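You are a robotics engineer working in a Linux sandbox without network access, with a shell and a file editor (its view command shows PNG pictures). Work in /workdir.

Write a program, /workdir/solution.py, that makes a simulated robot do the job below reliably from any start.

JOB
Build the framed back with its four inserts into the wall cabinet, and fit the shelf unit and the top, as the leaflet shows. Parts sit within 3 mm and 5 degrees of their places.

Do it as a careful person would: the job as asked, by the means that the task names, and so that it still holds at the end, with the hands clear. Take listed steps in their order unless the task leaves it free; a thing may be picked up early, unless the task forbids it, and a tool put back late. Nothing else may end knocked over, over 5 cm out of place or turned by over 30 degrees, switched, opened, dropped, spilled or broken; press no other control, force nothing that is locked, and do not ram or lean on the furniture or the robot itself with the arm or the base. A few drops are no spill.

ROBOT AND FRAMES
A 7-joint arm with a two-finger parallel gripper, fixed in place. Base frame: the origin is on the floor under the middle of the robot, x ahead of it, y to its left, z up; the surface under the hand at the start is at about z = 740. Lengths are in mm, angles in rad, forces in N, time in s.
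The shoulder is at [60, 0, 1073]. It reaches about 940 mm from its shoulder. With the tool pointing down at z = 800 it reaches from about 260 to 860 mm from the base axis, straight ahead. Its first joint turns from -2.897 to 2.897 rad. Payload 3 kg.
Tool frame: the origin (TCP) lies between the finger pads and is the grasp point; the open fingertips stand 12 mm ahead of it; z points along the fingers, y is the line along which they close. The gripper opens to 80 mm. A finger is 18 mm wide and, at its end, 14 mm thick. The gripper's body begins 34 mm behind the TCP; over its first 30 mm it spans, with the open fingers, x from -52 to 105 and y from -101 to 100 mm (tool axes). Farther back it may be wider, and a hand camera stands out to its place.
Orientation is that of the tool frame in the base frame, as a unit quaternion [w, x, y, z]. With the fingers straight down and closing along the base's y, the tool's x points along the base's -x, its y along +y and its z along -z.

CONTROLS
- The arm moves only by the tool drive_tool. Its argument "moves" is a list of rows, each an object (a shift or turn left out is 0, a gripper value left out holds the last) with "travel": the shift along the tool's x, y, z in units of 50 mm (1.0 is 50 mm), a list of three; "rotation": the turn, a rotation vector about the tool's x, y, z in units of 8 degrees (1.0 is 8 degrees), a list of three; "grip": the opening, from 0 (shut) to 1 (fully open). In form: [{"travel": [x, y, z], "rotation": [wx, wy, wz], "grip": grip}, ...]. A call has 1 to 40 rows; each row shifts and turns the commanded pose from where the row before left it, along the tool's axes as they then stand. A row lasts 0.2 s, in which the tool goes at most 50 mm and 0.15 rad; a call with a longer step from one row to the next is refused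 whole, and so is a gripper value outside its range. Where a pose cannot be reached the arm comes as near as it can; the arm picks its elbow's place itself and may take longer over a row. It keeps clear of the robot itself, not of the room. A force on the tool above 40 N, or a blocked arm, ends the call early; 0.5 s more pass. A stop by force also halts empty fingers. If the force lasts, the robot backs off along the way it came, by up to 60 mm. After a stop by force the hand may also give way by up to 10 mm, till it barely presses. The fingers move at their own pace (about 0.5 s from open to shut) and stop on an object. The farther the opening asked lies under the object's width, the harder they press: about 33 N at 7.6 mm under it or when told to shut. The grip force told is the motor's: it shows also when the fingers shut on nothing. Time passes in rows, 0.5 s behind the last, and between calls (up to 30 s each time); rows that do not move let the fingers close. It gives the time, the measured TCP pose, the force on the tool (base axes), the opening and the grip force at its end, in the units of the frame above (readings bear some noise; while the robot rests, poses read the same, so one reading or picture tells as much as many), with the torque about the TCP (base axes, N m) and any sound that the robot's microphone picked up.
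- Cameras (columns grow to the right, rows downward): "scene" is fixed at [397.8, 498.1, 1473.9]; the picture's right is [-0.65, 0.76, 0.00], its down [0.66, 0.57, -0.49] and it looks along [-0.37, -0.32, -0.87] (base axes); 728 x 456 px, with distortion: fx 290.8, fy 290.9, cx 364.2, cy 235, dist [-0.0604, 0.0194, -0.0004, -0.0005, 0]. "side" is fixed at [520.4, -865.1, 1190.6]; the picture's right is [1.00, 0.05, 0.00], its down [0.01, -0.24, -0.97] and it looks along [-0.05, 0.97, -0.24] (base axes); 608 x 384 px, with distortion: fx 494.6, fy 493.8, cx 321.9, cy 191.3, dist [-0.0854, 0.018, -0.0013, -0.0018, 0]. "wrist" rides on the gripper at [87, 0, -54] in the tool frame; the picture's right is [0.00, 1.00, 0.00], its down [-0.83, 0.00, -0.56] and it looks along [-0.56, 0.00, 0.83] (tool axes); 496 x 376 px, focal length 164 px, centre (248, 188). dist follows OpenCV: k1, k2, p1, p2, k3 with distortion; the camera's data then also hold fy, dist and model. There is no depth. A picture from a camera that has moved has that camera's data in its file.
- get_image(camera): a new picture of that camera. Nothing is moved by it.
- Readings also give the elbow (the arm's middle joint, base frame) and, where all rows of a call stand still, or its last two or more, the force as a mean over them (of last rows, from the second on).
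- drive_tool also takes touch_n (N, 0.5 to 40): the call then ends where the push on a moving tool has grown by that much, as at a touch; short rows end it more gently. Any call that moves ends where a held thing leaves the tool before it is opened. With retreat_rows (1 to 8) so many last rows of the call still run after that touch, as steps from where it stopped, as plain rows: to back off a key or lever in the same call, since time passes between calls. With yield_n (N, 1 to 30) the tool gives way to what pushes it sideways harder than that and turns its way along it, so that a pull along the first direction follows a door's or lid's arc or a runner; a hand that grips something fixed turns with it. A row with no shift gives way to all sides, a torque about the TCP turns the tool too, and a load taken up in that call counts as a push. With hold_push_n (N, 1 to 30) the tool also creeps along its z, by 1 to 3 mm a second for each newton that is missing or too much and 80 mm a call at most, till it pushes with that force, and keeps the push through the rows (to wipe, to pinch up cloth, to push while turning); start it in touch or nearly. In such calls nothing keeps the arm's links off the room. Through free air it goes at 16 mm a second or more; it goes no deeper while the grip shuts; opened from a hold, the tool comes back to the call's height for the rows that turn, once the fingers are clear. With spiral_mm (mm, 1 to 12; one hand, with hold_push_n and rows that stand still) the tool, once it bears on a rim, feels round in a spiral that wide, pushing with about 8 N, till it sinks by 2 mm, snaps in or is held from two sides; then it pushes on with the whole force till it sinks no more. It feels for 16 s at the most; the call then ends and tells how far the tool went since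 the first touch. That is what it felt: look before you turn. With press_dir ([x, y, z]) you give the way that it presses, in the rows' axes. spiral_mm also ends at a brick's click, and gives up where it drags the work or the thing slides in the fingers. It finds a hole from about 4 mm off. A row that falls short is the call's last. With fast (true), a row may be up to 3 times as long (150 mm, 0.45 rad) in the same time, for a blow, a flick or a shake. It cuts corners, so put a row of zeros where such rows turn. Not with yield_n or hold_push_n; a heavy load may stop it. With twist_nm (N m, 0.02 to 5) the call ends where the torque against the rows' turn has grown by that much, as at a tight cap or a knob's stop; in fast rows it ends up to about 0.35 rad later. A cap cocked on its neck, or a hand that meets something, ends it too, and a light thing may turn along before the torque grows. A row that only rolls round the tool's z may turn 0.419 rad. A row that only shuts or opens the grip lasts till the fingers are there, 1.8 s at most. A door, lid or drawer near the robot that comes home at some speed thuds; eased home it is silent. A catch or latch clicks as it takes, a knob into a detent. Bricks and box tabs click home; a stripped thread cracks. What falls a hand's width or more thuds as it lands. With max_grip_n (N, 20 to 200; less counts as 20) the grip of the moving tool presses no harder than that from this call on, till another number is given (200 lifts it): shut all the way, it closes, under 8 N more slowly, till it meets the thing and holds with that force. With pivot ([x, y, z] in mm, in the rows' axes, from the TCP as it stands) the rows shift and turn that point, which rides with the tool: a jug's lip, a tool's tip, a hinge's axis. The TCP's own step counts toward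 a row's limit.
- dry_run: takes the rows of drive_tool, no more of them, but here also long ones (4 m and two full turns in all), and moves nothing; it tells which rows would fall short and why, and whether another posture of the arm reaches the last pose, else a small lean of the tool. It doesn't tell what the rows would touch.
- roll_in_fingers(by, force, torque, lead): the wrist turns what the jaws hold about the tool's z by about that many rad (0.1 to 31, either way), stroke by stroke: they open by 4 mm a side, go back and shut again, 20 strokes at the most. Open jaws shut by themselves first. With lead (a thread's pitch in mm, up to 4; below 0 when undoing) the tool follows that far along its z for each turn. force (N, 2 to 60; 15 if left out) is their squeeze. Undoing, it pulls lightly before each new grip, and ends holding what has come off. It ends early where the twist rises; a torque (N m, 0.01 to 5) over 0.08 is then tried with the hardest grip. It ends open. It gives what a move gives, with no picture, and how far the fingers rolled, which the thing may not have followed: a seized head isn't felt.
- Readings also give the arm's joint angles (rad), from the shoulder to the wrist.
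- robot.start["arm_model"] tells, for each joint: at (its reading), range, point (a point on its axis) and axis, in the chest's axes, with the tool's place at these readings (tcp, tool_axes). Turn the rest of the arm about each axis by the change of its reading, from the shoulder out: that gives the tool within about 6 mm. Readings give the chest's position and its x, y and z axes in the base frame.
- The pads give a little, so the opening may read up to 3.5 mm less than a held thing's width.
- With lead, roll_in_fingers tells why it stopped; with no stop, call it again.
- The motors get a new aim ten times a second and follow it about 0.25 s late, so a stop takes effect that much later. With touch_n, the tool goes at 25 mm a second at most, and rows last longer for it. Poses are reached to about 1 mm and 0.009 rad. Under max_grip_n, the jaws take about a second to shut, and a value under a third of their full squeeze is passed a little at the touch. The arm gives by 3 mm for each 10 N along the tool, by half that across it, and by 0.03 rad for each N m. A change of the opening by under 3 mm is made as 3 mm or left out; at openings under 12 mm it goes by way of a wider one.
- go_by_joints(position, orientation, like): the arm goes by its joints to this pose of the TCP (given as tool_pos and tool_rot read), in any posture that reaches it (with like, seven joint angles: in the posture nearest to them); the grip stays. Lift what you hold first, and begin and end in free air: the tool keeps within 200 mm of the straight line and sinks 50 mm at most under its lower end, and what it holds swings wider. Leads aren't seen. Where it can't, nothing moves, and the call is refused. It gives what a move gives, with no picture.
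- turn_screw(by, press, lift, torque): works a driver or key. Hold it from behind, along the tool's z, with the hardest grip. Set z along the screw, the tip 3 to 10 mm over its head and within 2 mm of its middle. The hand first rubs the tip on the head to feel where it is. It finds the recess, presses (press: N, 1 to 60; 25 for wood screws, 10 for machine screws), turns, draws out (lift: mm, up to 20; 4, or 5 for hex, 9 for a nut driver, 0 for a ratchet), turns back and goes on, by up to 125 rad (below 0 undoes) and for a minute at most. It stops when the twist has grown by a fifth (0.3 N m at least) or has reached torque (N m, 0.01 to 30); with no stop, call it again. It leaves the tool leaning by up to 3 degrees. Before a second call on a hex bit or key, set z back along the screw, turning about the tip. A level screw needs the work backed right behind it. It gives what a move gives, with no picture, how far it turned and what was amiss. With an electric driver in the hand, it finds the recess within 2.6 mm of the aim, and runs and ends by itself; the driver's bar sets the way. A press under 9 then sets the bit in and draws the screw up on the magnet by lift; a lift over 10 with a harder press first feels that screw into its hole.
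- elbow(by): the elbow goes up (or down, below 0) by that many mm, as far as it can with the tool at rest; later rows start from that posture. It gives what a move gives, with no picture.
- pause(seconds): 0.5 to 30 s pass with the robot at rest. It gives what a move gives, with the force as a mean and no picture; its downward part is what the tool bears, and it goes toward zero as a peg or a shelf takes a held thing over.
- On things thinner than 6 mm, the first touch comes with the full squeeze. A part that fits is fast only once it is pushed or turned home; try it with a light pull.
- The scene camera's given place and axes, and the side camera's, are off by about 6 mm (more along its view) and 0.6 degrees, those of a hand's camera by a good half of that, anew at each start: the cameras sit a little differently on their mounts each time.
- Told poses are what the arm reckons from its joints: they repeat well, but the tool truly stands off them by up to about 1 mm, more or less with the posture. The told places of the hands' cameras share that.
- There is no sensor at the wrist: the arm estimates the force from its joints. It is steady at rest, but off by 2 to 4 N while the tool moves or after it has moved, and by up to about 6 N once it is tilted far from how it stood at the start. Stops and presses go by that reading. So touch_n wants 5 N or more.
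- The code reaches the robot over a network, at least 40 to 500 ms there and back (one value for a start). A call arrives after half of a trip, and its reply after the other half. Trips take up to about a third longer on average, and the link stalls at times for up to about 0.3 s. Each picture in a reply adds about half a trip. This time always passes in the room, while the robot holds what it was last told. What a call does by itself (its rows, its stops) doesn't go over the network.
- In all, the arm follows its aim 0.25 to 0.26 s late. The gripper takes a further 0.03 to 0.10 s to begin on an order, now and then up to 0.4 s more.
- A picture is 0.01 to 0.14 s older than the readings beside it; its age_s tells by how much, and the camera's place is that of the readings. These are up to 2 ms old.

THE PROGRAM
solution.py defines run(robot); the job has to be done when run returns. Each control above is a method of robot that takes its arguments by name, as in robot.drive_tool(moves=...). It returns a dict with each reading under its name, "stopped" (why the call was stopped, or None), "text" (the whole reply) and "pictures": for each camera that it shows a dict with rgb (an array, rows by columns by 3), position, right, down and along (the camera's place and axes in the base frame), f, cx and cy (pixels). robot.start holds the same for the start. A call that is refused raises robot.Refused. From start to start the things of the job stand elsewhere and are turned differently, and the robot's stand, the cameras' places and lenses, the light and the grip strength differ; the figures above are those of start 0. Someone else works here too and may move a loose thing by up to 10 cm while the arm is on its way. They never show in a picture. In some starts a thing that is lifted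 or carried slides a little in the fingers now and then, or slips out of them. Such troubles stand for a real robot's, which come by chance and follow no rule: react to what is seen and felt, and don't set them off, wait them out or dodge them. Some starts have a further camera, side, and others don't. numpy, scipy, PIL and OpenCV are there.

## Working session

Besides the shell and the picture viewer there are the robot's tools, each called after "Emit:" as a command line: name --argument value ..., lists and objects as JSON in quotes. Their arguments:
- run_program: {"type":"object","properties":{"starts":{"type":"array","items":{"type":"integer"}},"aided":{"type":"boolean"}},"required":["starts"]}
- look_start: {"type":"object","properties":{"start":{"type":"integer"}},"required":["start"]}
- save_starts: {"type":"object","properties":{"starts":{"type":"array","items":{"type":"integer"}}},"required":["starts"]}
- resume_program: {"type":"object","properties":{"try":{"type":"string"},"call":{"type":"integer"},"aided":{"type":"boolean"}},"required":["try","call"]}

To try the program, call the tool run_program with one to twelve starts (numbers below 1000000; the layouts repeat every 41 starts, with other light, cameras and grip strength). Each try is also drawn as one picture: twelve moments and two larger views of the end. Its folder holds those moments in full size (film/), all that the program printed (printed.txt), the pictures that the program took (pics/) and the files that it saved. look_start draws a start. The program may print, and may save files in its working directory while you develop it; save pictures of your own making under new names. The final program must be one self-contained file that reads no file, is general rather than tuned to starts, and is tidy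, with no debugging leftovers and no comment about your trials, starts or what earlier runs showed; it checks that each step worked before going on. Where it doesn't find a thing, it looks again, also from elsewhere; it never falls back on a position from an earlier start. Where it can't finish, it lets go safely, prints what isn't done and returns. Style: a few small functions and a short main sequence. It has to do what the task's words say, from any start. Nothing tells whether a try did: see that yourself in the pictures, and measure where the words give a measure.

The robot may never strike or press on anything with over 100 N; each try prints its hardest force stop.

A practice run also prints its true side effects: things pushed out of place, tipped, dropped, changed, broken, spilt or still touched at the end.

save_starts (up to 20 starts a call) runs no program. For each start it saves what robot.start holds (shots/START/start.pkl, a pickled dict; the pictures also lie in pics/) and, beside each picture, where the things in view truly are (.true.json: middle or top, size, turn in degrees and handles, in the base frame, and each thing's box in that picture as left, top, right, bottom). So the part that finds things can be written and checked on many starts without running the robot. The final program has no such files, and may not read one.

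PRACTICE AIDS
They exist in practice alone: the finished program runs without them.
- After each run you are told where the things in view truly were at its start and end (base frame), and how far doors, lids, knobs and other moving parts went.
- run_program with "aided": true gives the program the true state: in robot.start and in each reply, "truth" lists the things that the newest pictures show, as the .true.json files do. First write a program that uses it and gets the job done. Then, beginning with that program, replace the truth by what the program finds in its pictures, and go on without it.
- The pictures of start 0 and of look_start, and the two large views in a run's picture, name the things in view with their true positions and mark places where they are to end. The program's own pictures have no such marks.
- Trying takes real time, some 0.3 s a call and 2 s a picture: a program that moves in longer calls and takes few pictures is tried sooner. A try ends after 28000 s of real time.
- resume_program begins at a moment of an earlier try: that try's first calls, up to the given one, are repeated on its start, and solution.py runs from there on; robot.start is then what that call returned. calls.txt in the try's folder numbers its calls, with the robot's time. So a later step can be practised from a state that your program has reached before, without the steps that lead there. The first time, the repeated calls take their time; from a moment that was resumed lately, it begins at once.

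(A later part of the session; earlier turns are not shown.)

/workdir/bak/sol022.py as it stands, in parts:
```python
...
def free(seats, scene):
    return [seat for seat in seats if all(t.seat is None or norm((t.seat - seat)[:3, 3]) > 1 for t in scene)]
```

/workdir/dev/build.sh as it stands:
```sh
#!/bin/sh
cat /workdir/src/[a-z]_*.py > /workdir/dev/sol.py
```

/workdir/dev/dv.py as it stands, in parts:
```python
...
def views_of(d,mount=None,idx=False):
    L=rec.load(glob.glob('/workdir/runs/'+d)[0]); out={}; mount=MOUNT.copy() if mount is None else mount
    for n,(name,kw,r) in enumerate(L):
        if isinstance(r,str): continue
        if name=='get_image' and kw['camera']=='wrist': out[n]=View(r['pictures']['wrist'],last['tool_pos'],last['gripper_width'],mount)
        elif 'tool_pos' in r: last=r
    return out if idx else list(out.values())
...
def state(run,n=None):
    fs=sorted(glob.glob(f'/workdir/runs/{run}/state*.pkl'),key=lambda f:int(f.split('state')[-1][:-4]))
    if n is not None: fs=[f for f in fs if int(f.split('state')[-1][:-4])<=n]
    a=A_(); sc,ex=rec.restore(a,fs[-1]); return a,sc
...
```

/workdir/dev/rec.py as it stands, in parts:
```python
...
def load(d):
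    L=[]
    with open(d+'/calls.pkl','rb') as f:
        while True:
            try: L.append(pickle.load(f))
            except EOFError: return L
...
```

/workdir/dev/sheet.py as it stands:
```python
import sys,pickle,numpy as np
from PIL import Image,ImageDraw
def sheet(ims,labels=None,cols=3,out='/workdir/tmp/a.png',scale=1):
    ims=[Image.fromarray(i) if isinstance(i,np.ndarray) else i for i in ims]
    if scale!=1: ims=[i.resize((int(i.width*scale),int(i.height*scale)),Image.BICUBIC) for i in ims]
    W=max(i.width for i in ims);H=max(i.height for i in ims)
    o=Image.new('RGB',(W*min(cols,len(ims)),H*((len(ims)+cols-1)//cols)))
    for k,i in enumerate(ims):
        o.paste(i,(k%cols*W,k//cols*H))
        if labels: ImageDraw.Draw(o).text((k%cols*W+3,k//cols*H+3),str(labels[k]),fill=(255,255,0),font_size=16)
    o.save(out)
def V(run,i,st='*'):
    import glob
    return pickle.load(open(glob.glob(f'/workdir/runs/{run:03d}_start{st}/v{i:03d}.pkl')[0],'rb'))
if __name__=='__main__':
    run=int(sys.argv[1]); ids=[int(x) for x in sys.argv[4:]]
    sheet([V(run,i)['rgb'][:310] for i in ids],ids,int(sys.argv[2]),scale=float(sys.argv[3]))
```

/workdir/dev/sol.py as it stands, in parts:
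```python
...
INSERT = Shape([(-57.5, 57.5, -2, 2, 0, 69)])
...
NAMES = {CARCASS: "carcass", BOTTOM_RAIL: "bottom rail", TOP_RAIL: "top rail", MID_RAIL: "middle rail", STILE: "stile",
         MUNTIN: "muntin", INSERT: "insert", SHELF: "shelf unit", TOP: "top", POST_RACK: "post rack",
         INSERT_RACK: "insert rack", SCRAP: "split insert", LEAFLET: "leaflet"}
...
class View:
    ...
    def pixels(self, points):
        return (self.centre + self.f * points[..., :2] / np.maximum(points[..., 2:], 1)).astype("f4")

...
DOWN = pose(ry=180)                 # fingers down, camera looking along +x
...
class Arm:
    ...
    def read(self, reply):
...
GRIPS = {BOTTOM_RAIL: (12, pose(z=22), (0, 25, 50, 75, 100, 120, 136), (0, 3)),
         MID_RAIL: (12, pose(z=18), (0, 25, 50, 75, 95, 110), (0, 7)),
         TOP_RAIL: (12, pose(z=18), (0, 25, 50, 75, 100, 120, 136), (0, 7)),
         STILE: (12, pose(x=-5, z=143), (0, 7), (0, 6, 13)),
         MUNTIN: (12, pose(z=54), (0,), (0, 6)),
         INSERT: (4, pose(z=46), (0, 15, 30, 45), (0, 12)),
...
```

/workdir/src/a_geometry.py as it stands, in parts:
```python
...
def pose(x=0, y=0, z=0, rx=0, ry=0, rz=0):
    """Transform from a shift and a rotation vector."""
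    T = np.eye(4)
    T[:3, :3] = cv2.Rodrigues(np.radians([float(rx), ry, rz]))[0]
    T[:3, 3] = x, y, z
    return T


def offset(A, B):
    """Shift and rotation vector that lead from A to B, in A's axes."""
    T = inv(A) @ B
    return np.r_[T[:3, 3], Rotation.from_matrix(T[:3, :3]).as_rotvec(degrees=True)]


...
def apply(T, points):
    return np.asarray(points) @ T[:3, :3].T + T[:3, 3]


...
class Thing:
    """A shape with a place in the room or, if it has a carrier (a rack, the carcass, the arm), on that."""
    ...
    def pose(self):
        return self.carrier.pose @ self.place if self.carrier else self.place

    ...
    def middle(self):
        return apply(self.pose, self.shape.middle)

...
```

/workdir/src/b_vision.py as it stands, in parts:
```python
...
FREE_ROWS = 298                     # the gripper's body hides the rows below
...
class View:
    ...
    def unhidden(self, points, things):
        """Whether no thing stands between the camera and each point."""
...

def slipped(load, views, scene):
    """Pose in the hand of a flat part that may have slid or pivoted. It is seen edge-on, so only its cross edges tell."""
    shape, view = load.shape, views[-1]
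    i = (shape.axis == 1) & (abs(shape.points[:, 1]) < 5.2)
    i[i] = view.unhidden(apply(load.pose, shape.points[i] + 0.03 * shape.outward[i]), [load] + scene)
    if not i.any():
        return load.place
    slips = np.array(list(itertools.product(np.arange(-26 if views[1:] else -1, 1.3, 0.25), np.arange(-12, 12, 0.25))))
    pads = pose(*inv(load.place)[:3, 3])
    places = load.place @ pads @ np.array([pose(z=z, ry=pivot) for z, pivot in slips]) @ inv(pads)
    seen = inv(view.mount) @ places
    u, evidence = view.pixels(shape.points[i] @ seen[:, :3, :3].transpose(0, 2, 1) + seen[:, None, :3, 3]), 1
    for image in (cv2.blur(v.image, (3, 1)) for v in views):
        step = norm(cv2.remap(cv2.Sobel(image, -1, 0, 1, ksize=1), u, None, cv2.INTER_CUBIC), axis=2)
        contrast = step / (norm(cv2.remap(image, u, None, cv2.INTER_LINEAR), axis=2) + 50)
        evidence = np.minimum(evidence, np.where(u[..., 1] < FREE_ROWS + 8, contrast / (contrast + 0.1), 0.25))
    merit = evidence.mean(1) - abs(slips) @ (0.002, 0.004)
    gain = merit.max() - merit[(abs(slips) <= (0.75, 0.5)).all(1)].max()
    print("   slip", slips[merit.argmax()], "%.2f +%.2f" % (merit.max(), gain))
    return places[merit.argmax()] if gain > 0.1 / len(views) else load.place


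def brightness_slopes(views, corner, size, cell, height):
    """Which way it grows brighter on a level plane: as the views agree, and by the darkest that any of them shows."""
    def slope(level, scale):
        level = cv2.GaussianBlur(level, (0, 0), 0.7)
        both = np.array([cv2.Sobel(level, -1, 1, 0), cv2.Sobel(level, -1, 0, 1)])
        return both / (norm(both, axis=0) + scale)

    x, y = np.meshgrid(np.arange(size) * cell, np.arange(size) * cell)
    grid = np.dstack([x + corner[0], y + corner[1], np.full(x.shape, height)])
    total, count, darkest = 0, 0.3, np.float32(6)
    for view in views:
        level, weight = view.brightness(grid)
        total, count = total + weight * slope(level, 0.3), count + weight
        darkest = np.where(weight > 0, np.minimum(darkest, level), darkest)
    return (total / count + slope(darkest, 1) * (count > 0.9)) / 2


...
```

View /workdir/tmp/a.png

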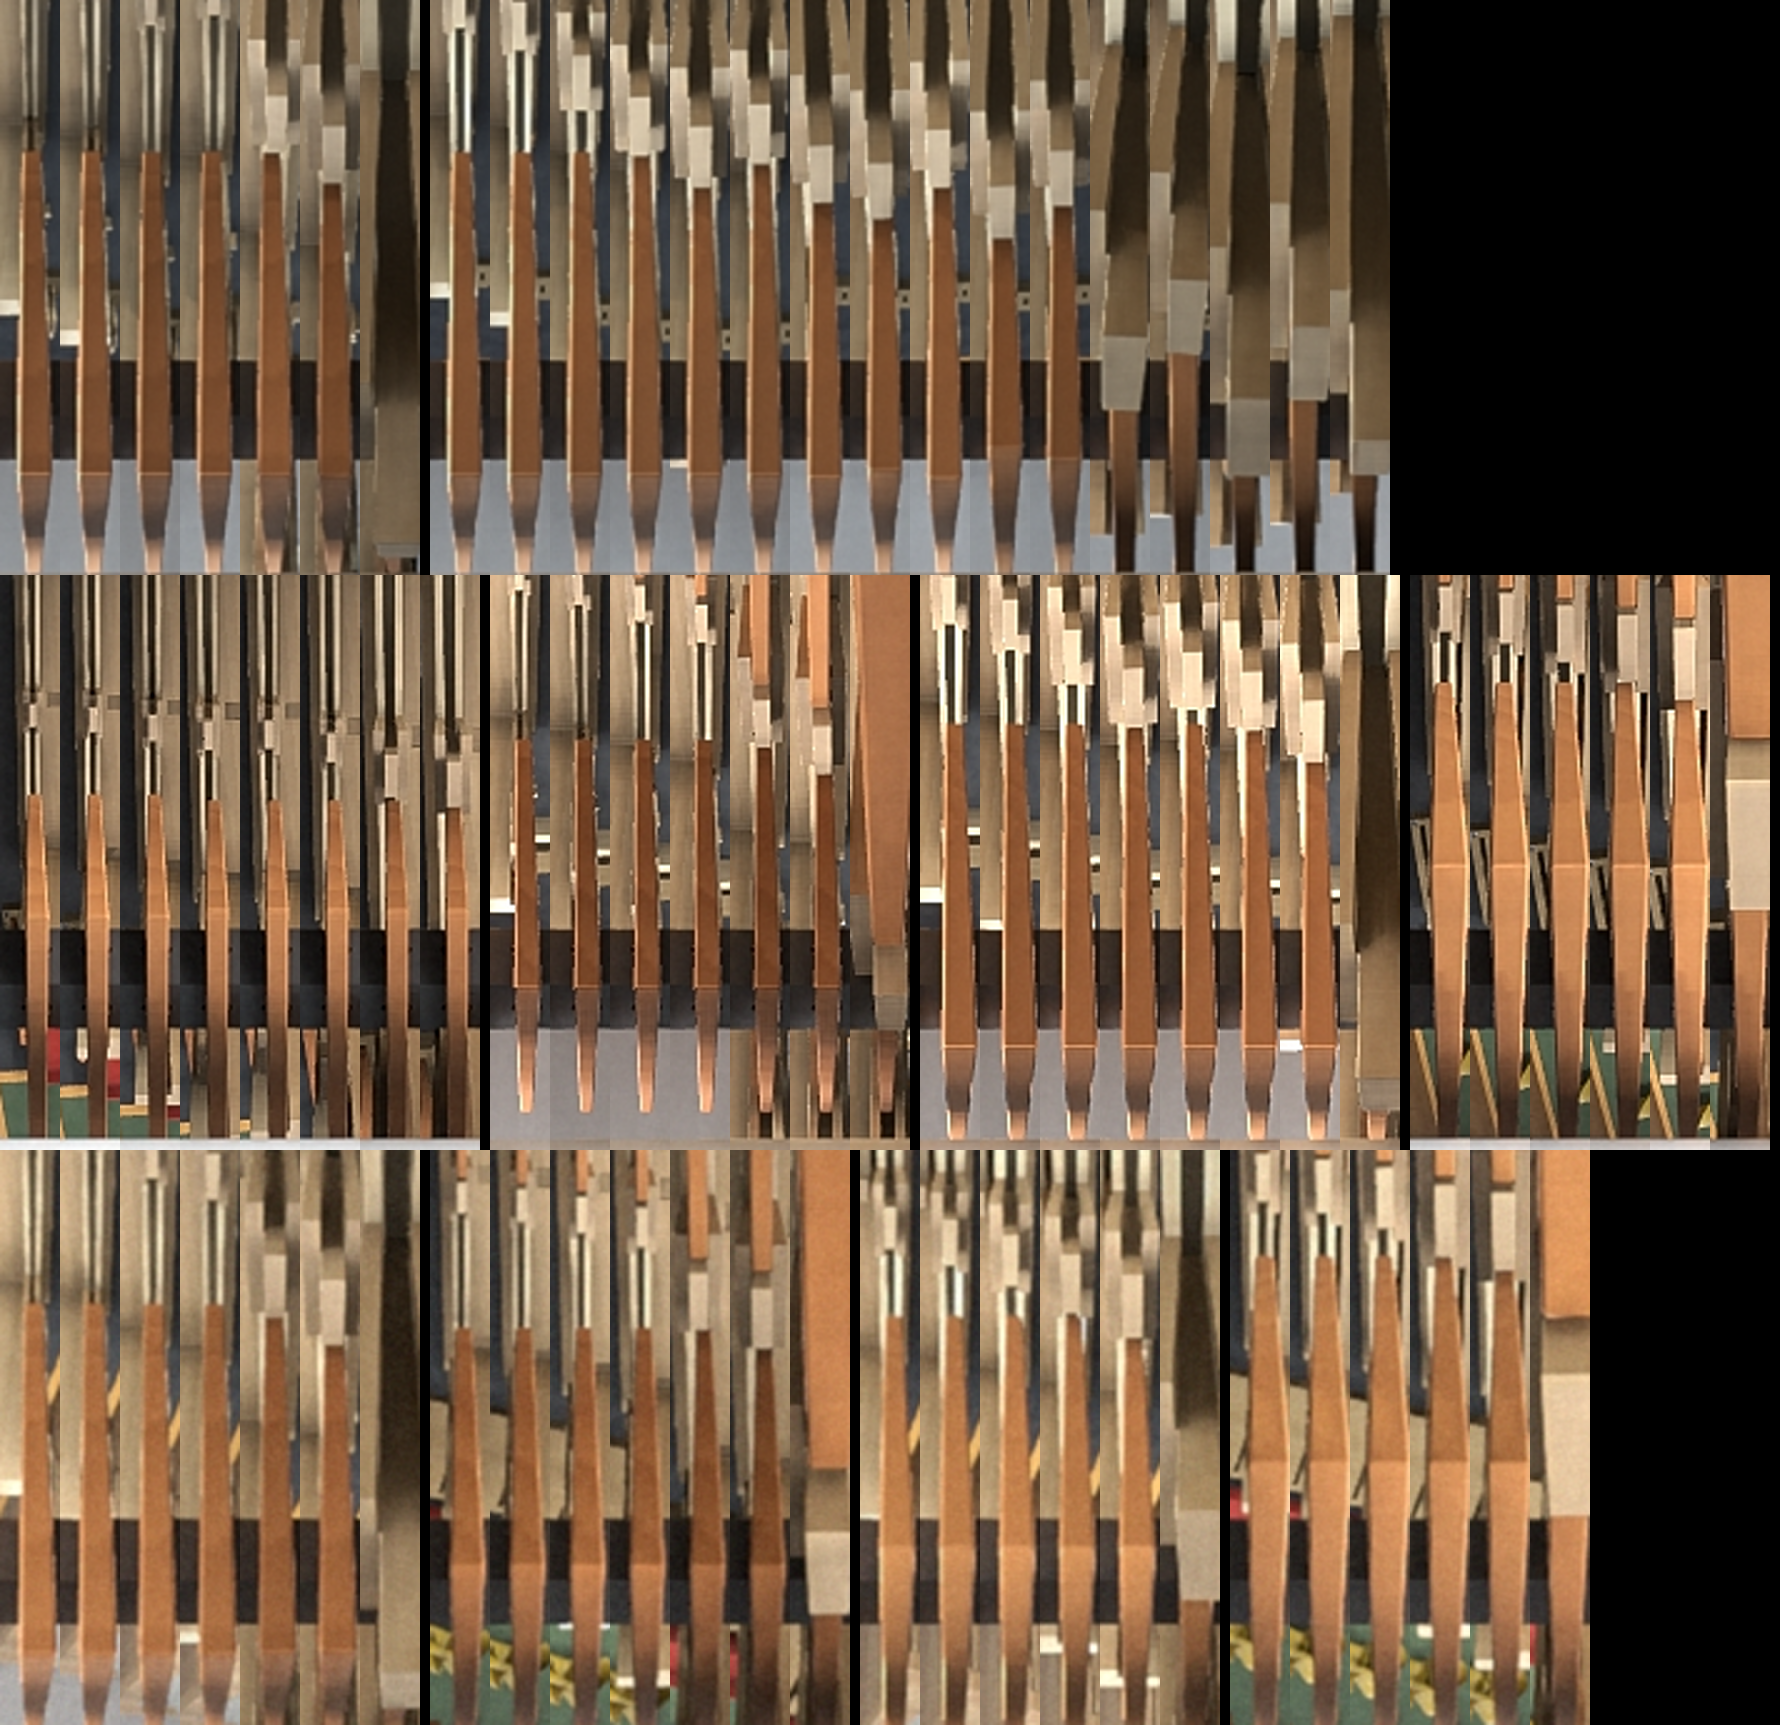

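```bash
cd /workdir/dev && cat > held.py <<'E'
from dv import *
import re
def holds(run):
    """per flat-part hold: shape, in-hand place from the pick, views, scene"""
    txt=open(f'/workdir/runs/{run}/log.txt').read(); a,_=state(run); vs=views_of(run,a.mount,True)
    for m in re.finditer(r'== state (\d+)\nSTEP (\d+) (\w+)(.*?)(?=== state|\Z)',txt,re.S):
        body=m[4]; h=re.findall(r'hold (insert|stile|muntin) [\d.]+ \[([^\]]*)\]',body)
        if not h or 'gripped' not in body: continue
        shape={v:k for k,v in NAMES.items()}[h[0][0]]; place=inv(DOWN@pose(*map(float,h[0][1].split())))
        ids=[int(x) for x in re.findall(r'#(\d+) picture',body.split('gripped')[1].split('put back')[0])]
        ids=[i for i in ids if vs[i].free[250:290,244:252].mean()<2 and abs(rec_open(run,i)-GRIPS[shape][0])<2]
        _,sc=state(run,int(m[1]))
        yield int(m[2]),shape,place,[vs[i] for i in ids],[t for t in sc if t is sc[0] or t.carrier is sc[0]]
@functools.cache
def calls(run): return [(r.get('gripper_width') if isinstance(r,dict) else None) for n,k,r in rec.load('/workdir/runs/'+run)]
def rec_open(run,i): return calls(run)[i-1]
RUNS=['021_start2','021_start3','021_start5','022_start3','022_start17','022_start18','023_start60']
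E
cat > t28.py <<'E'
from held import *
import matplotlib; matplotlib.use('Agg'); import matplotlib.pyplot as plt
H=[(run,)+h for run in RUNS for h in holds(run) if h[1] is INSERT]
fig,ax=plt.subplots((len(H)+1)//2,2,figsize=(18,1.5*len(H)/2+1)); ax=ax.ravel()
for A,(run,k,shape,place,vs,sc) in zip(ax,H):
    s=np.sign(inv(place)[0,0]); m=inv(vs[0].mount)@place
    path=vs[0].pixels(apply(m,[(57.5*s,0,-40),(57.5*s,0,0),(57.5*s,0,69),(-57.5*s,0,69)]))
    rows=np.arange(path[1,1]-15,min(path[3,1]+8,312),1.).astype('f4'); cols=np.interp(rows,path[:,1],path[:,0]).astype('f4')
    for v in vs[:5]:
        P=np.mean([cv2.remap(v.image,cols[None]+d,rows[None],cv2.INTER_LINEAR)[0] for d in (-1.5,-.5,.5,1.5)],0)
        Lg=np.log(P+20); c=np.convolve
        d=np.array([c(Lg[:,j],[1,1,1,0,-1,-1,-1],'same')/3 for j in range(3)]).T
        A.plot(rows[4:-4],norm(d,axis=1)[4:-4],lw=.7)
    A.set_ylim(0,.8); A.set_title(f'{run} {k}',fontsize=8,pad=1)
    for r in path[1:3,1]: A.axvline(r,c='k',lw=.5)
plt.tight_layout(); plt.savefig('/workdir/tmp/a.png',dpi=85)
E
python t28.py
```

```text
Traceback (most recent call last):
  File "/workdir/dev/t28.py", line 2, in <module>
    import matplotlib; matplotlib.use('Agg'); import matplotlib.pyplot as plt
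    ^^^^^^^^^^^^^^^^^
ModuleNotFoundError: No module named 'matplotlib'
```

View /workdir/tmp/a.png

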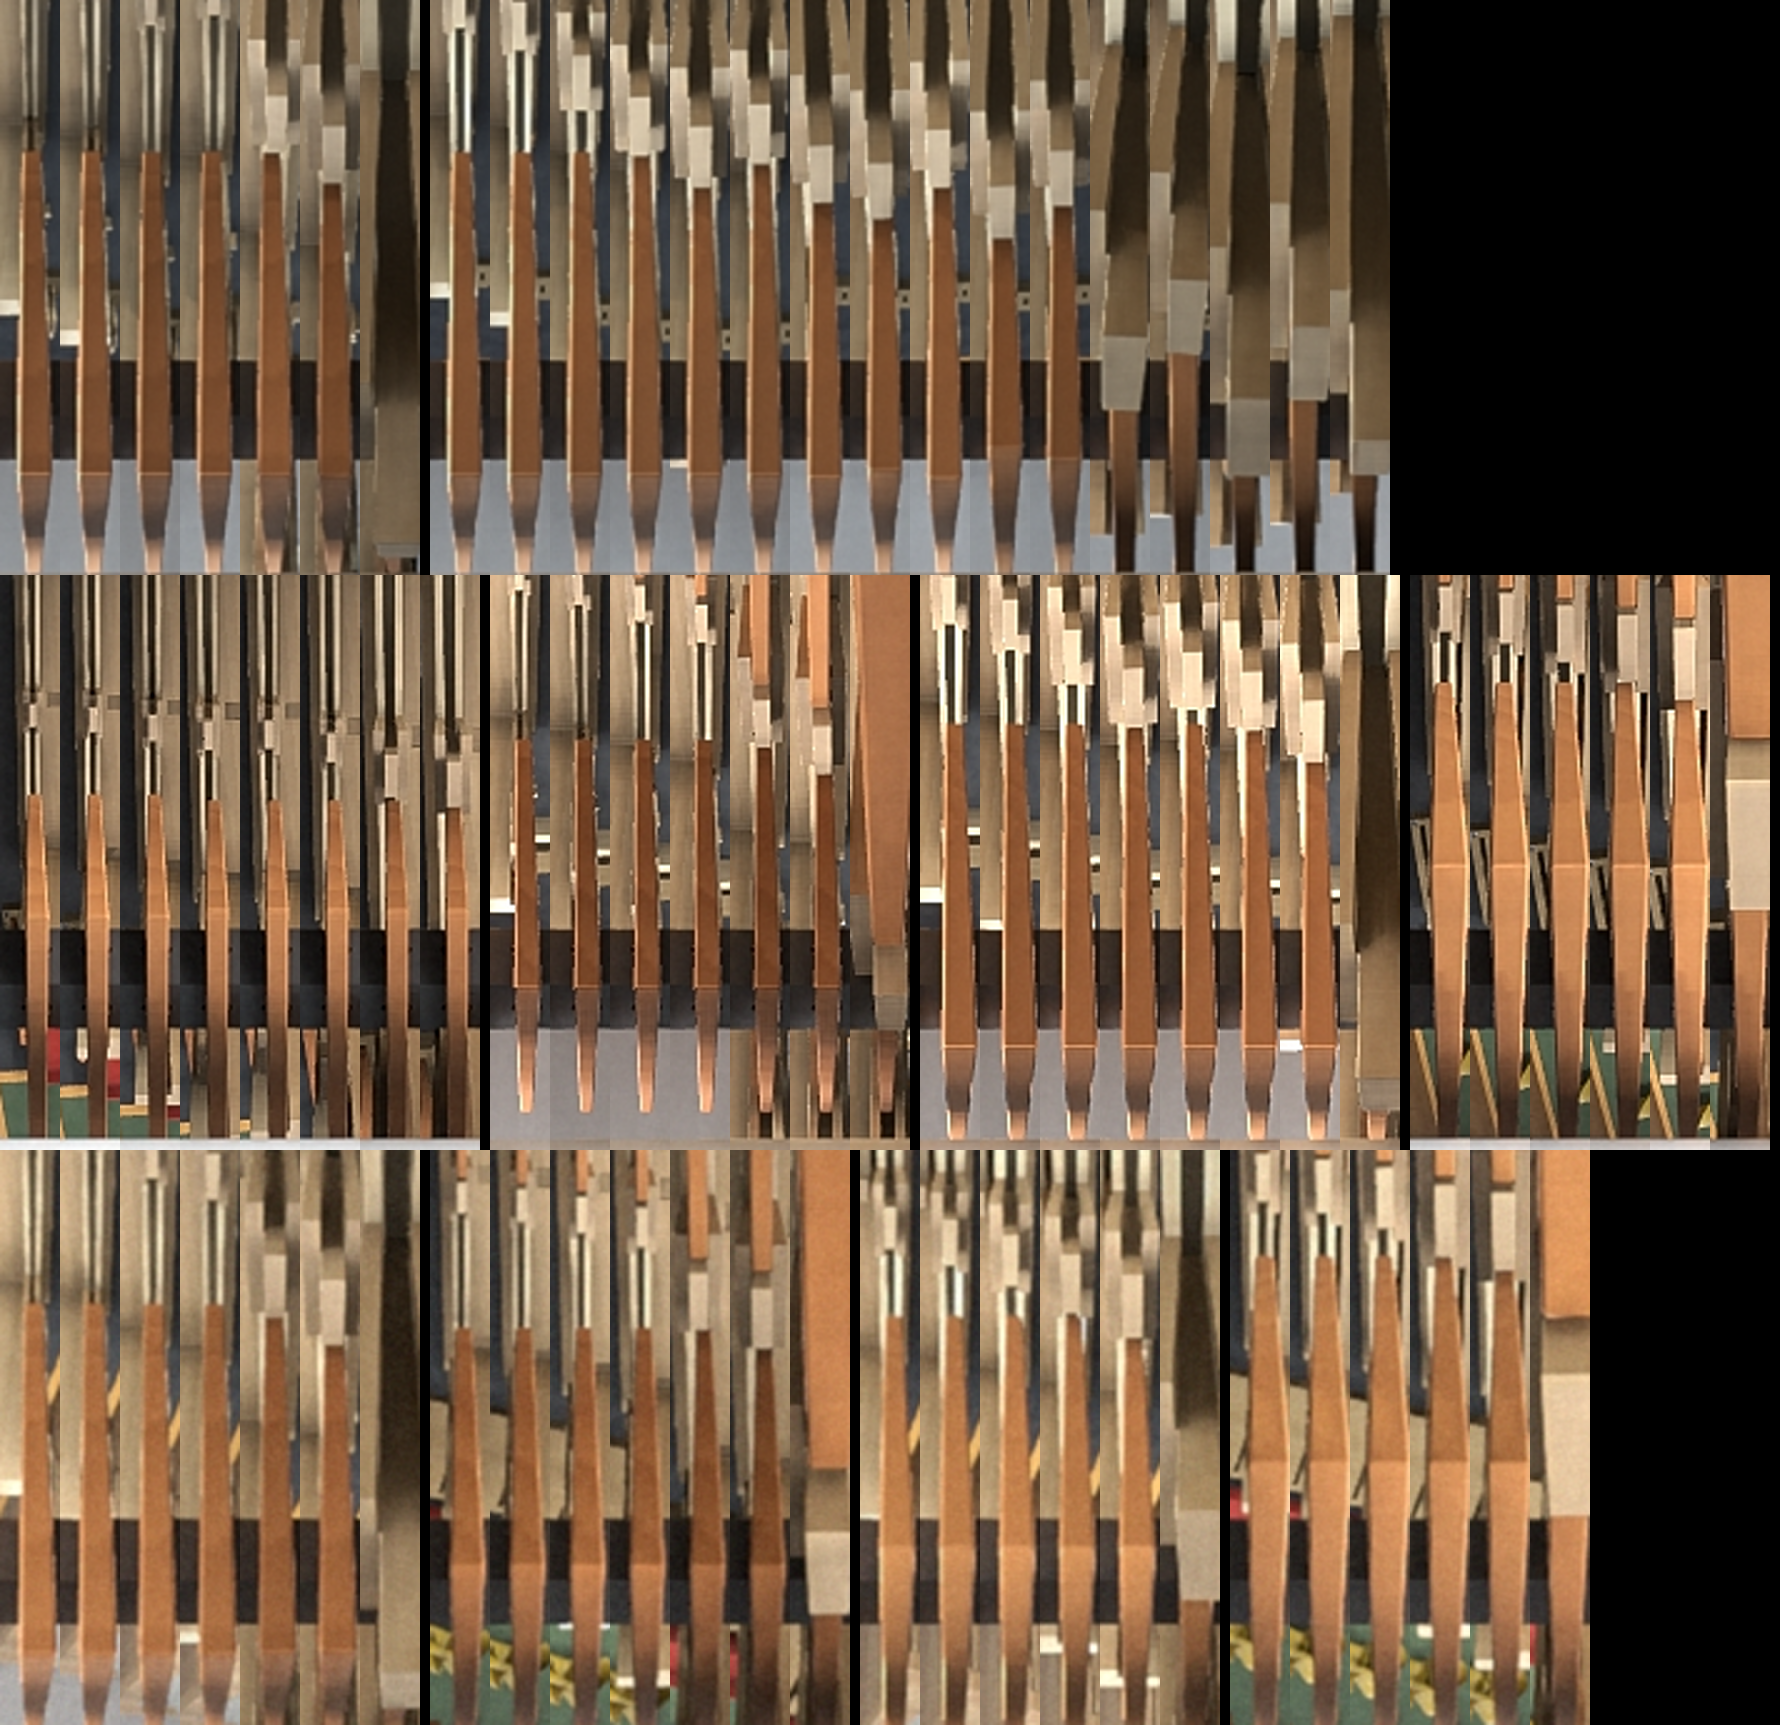

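```bash
cd /workdir/dev && cat > t28.py <<'E'
from held import *
H=[(run,)+h for run in RUNS for h in holds(run) if h[1] is INSERT]
ims=[]
for run,k,shape,place,vs,sc in H:
    s=np.sign(inv(place)[0,0]); m=inv(vs[0].mount)@place
    path=vs[0].pixels(apply(m,[(57.5*s,0,-40),(57.5*s,0,0),(57.5*s,0,69),(-57.5*s,0,69)]))
    rows=np.arange(path[1,1]-15,min(path[3,1]+8,312),1.).astype('f4'); cols=np.interp(rows,path[:,1],path[:,0]).astype('f4')
    im=np.full((110,600,3),255,'u1'); X=lambda r:(r-rows[0])*3
    for r in path[1:3,1]: cv2.line(im,(int(X(r)),0),(int(X(r)),110),(200,200,200))
    for v,col in zip(vs[:5],[(0,0,0),(255,0,0),(0,150,0),(0,0,255),(200,0,200)]):
        P=np.mean([cv2.remap(v.image,cols[None]+d,rows[None],cv2.INTER_LINEAR)[0] for d in (-1.5,-.5,.5,1.5)],0)
        Lg=np.log(P+20); c=np.convolve
        g=lambda k:np.array([c(Lg[:,j],k,'same') for j in range(3)]).T
        d=g([.5,.5,0,-.5,-.5])-.5*g(np.r_[np.ones(4),np.zeros(3),-np.ones(4)]/4)*3/7*2*.8
        cv2.polylines(im,[np.c_[X(rows),108-300*norm(d,axis=1)][6:-6].astype('i4')],False,col)
    cv2.putText(im,f'{run} {k}',(200,12),0,.4,(0,0,0)); ims.append(im)
sheet(ims,None,3)
E
python t28.py
```

```text
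(no output)
```

View /workdir/tmp/a.png

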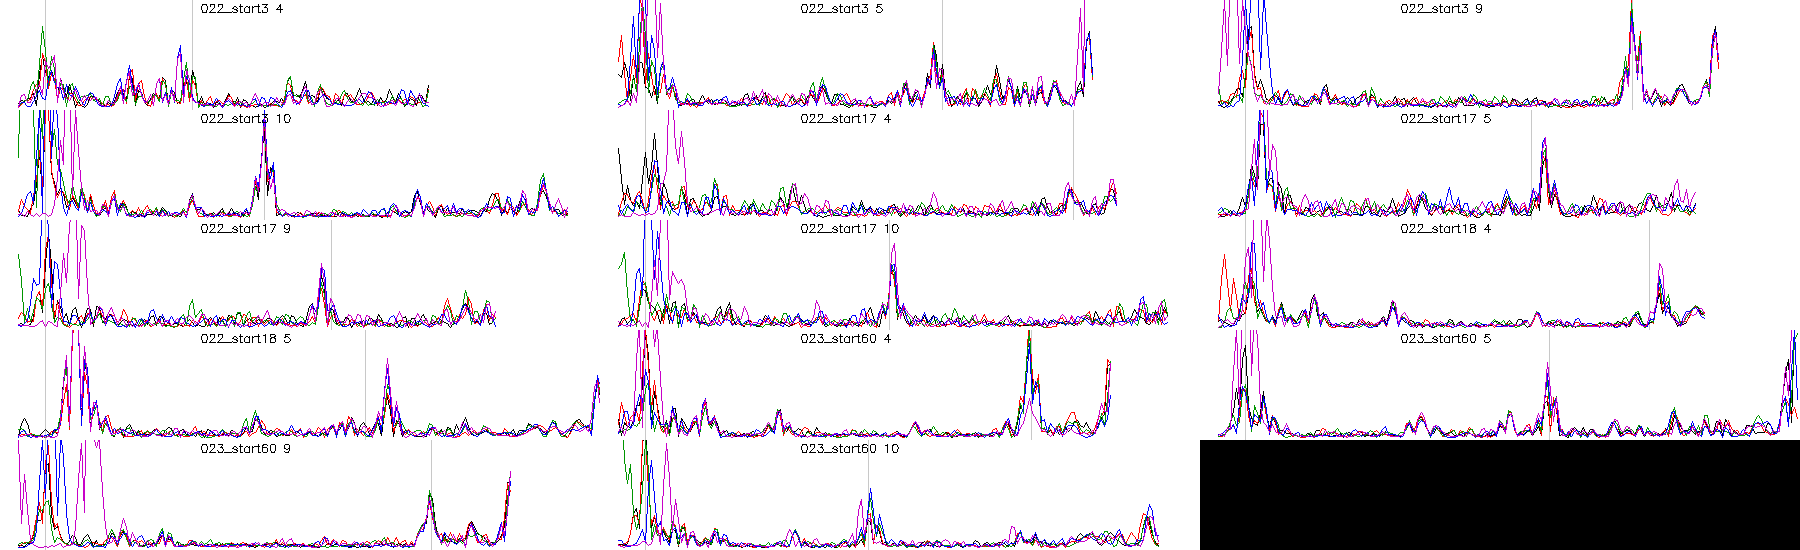

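```bash
cd /workdir && python - <<'E'
f='src/b_vision.py'; s=open(f).read()
a=s.index("def slipped"); b=s.index("def brightness_slopes")
s=s[:a]+'''def slipped(load, views, scene, slide, pivot):
    """Place in the hand of a flat part that may have slid down or pivoted, by at most so much.

    It is seen edge-on, so only its cross edges tell; the upper ones decide, as no background can mimic them.
    """
    shape, view, pads = load.shape, views[-1], pose(*inv(load.place)[:3, 3])
    i = (shape.axis == 1) & (abs(shape.points[:, 1]) < 5.2) & (shape.points[:, 0] * load.place[0, 0] > -20)
    i[i] = view.unhidden(apply(load.pose, shape.points[i] + 0.03 * shape.outward[i]), [load])
    slips = np.array(list(itertools.product(np.arange(-slide, 0.8, 0.25), np.arange(-pivot, pivot + 0.1, 0.2))))
    places = load.place @ pads @ np.array([pose(z=z, ry=turn) for z, turn in slips]) @ inv(pads)
    points = shape.points[i] @ places[:, :3, :3].transpose(0, 2, 1) + places[:, None, :3, 3]
    u, evidence = view.pixels(apply(inv(view.mount), points)), 1
    for image in (cv2.blur(np.log(v.image + 20), (3, 1)) for v in views):
        fine = cv2.filter2D(image, -1, np.array([-1, -1, -1, 5, 6, 0, -6, -5, 1, 1, 1])[:, None] / 12)
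        step = norm(cv2.remap(fine, u, None, cv2.INTER_CUBIC), axis=2)
        evidence = np.minimum(evidence, step / (step + 0.15))
    clear = view.unhidden(apply(view.tool, points).reshape(-1, 3) - (0, 0, 4), scene).reshape(points.shape[:2])
    evidence = np.where(clear & (u[..., 1] < FREE_ROWS + 8), evidence, 0.25)
    upper = shape.points[i, 2] > shape.middle[2]
    top, bottom = evidence[:, upper].mean(1), evidence[:, ~upper].mean(1)
    merit = top + bottom / 2 - abs(slips) @ (0.003, 0.008)
    best, still = merit.argmax(), (abs(slips) <= (0.5, 0.3)).all(1)
    gain = top[best] - top[still].max()
    print("   slip", slips[best], "%.2f %.2f %+.2f" % (top[best], bottom[best], gain))
    return places[best] if gain > 0.12 else load.place


'''+s[b:]
open(f,'w').write(s)
E
dev/build.sh; cd dev; cat > t29.py <<'E'
from held import *
import io,contextlib
class A: pass
rng=np.random.default_rng(0)
def call(shape,place,vs,sc,sl,pv):
    a=A(); a.pose=vs[-1].tool; f=io.StringIO()
    with contextlib.redirect_stdout(f): P=slipped(Thing(shape,place,a),vs,sc,sl,pv)
    return P,float(f.getvalue().split()[-1])
for run in RUNS[int(sys.argv[1])::2]:
  for k,shape,place,vs,sc in holds(run):
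    if len(vs)<3: continue
    pads=pose(*inv(place)[:3,3]); off=lambda P:offset(place@pads,P@pads)[[2,4]].round(1)
    out=f'{run[4:]} {k} {NAMES[shape][:3]} null'
    for v in (vs[:2],vs[1:3]):
        P,g=call(shape,place,v,sc,26,12); out+=f' {g:.2f}'+(str(off(P)) if P is not place else '')
    out+=' |'
    for z,t in ((3,0),(8,2),(0,-3)):
        q=place@pads@pose(z=z,ry=t)@inv(pads); P,g=call(shape,q,vs[:2],sc,26,12); out+=f' {g:.2f}{off(P)}'
    if shape is INSERT:
        out+=' | contact'
        for v in vs[3:8]:
            P,g=call(shape,place,[v],sc,0.5,6); out+=f' {g:.2f}'+(str(off(P)) if P is not place else '')
        out+=' |'
        for v,t in zip(vs[3:6],(2,-2,4)):
            P,g=call(shape,place@pads@pose(ry=t)@inv(pads),[v],sc,0.5,6); out+=f' {g:.2f}{off(P)}'
    print(out.replace('[ ','[').replace('  ',' '),flush=True)
E
(python t29.py 0 > ../tmp/p0.txt 2>&1 &  python t29.py 1 > ../tmp/p1.txt 2>&1; wait); sort -k3,3 ../tmp/p0.txt ../tmp/p1.txt
```

```text
start17 10 ins null -0.00 -0.00 | 0.42[0.2 -0. ] 0.31[1. -0.2] 0.41[0.2 -0. ] | contact 0.00 0.00 0.00 | 0.50[-0.5 0.6] 0.56[0.7 -0.2] 0.00[0. 4.]
start17 4 ins null -0.01 -0.00 | 0.18[2. 2.6] 0.19[1.3 1.8] 0.15[-0.2 -0. ] | contact -0.00 0.00 0.01 0.00 | 0.19[-0.5 -0.4] 0.21[-0.2 0.2] 0.16[0.7 1.6]
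start17 5 ins null 0.26[0.5 -0.8] 0.24[0.2 -1. ] | 0.26[3.7 2.4] 0.36[4. 2.6] 0.27[0.2 -1.2] | contact 0.27[0.8 -0.6] 0.28[0.8 -0.6] 0.22[0.2 -1.2] 0.40[0.8 -5.8] | 0.49[0.7 -0.6] 0.01[0. -2.] 0.31[0.2 -1.2]
start17 9 ins null 0.08 0.10 | 0.29[0.2 1.2] 0.09[8. 2.] 0.31[0. 1.] | contact 0.06 0.14[-0.5 0.6] 0.00 | 0.15[0.7 1.6] 0.46[-0.5 0.6] 0.00[0. 4.]
start18 4 ins null 0.01 0.02 | 0.02[3. -0.] 0.24[1.7 -3. ] 0.21[0.7 -0. ] | contact 0.05 0.07 0.06 0.00 | 0.33[0.7 0. ] 0.03[0. -2.] 0.47[0.5 -0.4]
start18 5 ins null 0.13[-0.8 10.4] 0.37[0.8 -1.4] | -0.00[3. -0.] 0.07[8. 2.] 0.30[-2. -14.8] | contact 0.41[0.3 -1.8] 0.45[-0.3 -2.2] 0.44[-0.3 -2.2] 0.40[0.5 -1.8] 0.43[0.8 -1.4] | 0.41[0.2 -1.8] -0.00[0. -2.] 0.36[0. -2.]
start3 10 ins null -0.00 -0.00 | 0.55[1.5 1. ] 0.57[0.3 0.6] 0.57[0.7 0.6] | contact 0.00 0.00 0.00 | 0.52[0.2 0.2] 0.59[0. 0.] 0.00[0. 4.]
start3 4 ins null 0.01 0.03 | 0.13[-1.8 -0. ] 0.18[-0.8 -0.2] 0.01[0. -3.] | contact 0.23[-0.5 -3.4] 0.25[-0.5 -3.6] 0.17[-0.5 -3.4] 0.21[-0.5 -3.8] 0.23[-0.5 -3.8] | 0.30[-0.5 -3.4] 0.17[-0.5 -3.6] 0.21[-0. -1.8]
start3 5 ins null 0.11 0.14[-1.5 -0.2] | 0.27[-1.5 -0.4] 0.18[-2. -0.8] 0.31[-1.5 -0.4] | contact 0.12[0. 2.4] -0.11 0.00 0.00 | -0.00[0. 2.] 0.16[-0.5 1.6] 0.05[0. 4.]
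start3 9 ins null -0.00 -0.00 | 0.46[1. 1.2] 0.11[8. 2.] 0.48[0.7 1. ] | contact 0.00 -0.01 0.00 0.00 0.17[0.5 -4.2] | 0.41[0.7 1. ] 0.31[-0.5 -0.6] 0.56[0.5 0.6]
start60 10 ins null 0.00 -0.00 | 0.39[0.2 -0.2] 0.27[1.7 -0.8] 0.43[0.2 -0.2] | contact 0.00 0.06 0.07 0.41[-0.5 -1.4] 0.41[-0.5 -1.6] | 0.51[0.5 -0.2] 0.26[0.2 -1. ] 0.46[-0. -0.8]
start60 4 ins null -0.00 -0.00 | 0.43[0.2 -0.6] 0.47[0.7 -1. ] 0.49[0.2 -0.6] | contact -0.00 0.00 0.00 0.00 | 0.33[-0. -0.4] 0.19[0.5 -1. ] 0.16[0.2 8. ]
start60 5 ins null 0.00 0.00 | 0.37[-0.5 0.2] 0.43[8.2 11. ] 0.21[-0.5 0.2] | contact -0.01 0.01 0.01 0.00 | 0.43[-0.5 0.2] 0.40[0.7 -0.8] 0.48[-0.5 0.4]
start60 9 ins null 0.00 0.00 | 0.29[2. 5.4] 0.31[2. 5.4] 0.41[0.2 -0.6] | contact -0.00 0.00 0.00 0.00 0.00 | 0.34[-0.2 0. ] 0.22[0.7 -1.2] 0.29[-0.2 0. ]
start17 3 mun null 0.01 0.05 | 0.21[0.5 0.4] 0.17[1.5 -0. ] 0.12[0. -3.]
start17 8 mun null 0.00 0.01 | 0.25[0.2 -0. ] 0.22[-0. -0.2] 0.05[0. -3.]
start18 3 mun null -0.00 -0.01 | 0.22[0.2 -0. ] 0.29[-0.2 -0. ] 0.06[0. -3.]
start3 3 mun null 0.16[-2. -0.4] 0.10 | 0.31[-2. -0.4] 0.09[8. 2.] 0.06[0. -3.]
start3 8 mun null 0.00 0.00 | 0.33[-0.5 -0.2] 0.24[-1. -0.6] 0.14[-0.5 -0.4]
start60 3 mun null 0.00 -0.00 | 0.23[0.2 0.2] 0.37[0.8 0.2] 0.12[0. -3.]
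start60 8 mun null 0.01 0.01 | 0.25[0.8 -0. ] 0.19[0.5 -0. ] 0.03[0. -3.]
start17 1 sti null -0.00 0.00 | 0.12[3. -0.] 0.21[-0. -0.] 0.06[0. -3.]
start17 2 sti null -0.00 -0.01 | 0.21[-0.5 -0.4] 0.27[-0.3 -0.6] 0.11[0. -3.]
start18 1 sti null 0.00 0.01 | 0.16[0.2 0.2] 0.16[0.2 -0. ] 0.04[0. -3.]
start18 2 sti null -0.00 -0.00 | 0.22[0.3 -0. ] 0.29[0.5 -0.2] 0.07[0. -3.]
start3 1 sti null 0.00 -0.00 | 0.32[0.2 -0.2] 0.39[0.2 -0.6] 0.06[0. -3.]
start3 2 sti null 0.00 -0.02 | 0.30[0.2 -0.4] 0.44[0.2 -0.2] 0.01[0. -3.]
start60 1 sti null -0.01 0.00 | 0.28[0.5 -0.2] 0.39[0.5 -0.6] 0.03[0. -3.]
start60 2 sti null -0.00 0.00 | 0.23[0.5 0.2] 0.23[0.8 0.2] 0.08[0. -3.]
```

```bash
cd /workdir; wc -l src/*.py; cat solution.py; cat dev/build.sh
```

```text
  170 src/a_geometry.py
  232 src/b_vision.py
  157 src/c_arm.py
  127 src/d_survey.py
  156 src/e_planning.py
  126 src/f_handling.py
  206 src/g_placing.py
 1174 total
import sys; sys.path.insert(0,'/workdir/dev')
import rec
from sol import *
RESUME=None
def main(robot):
    arm,scene=Arm(robot),[]
    if RESUME: scene=rec.restore(arm,RESUME)[0]
    else: survey(arm,scene)
    for shape,seats in FRAME+FILLING:
        while vacant(seats,scene):
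            k=len(riders(scene[0],scene))
            rec.save(robot,arm,scene); print('STEP',k,NAMES[shape])
            try:
                if k==3: make_room(arm,FILLING,scene)
                install(arm,shape,vacant(seats,scene),scene)
            except Trouble as e: print('! step',k,e); rec.save(robot,arm,scene); return
    rec.save(robot,arm,scene); print('! done')
def run(robot): rec.wrap(main,robot)
#!/bin/sh
cat /workdir/src/[a-z]_*.py > /workdir/dev/sol.py
```

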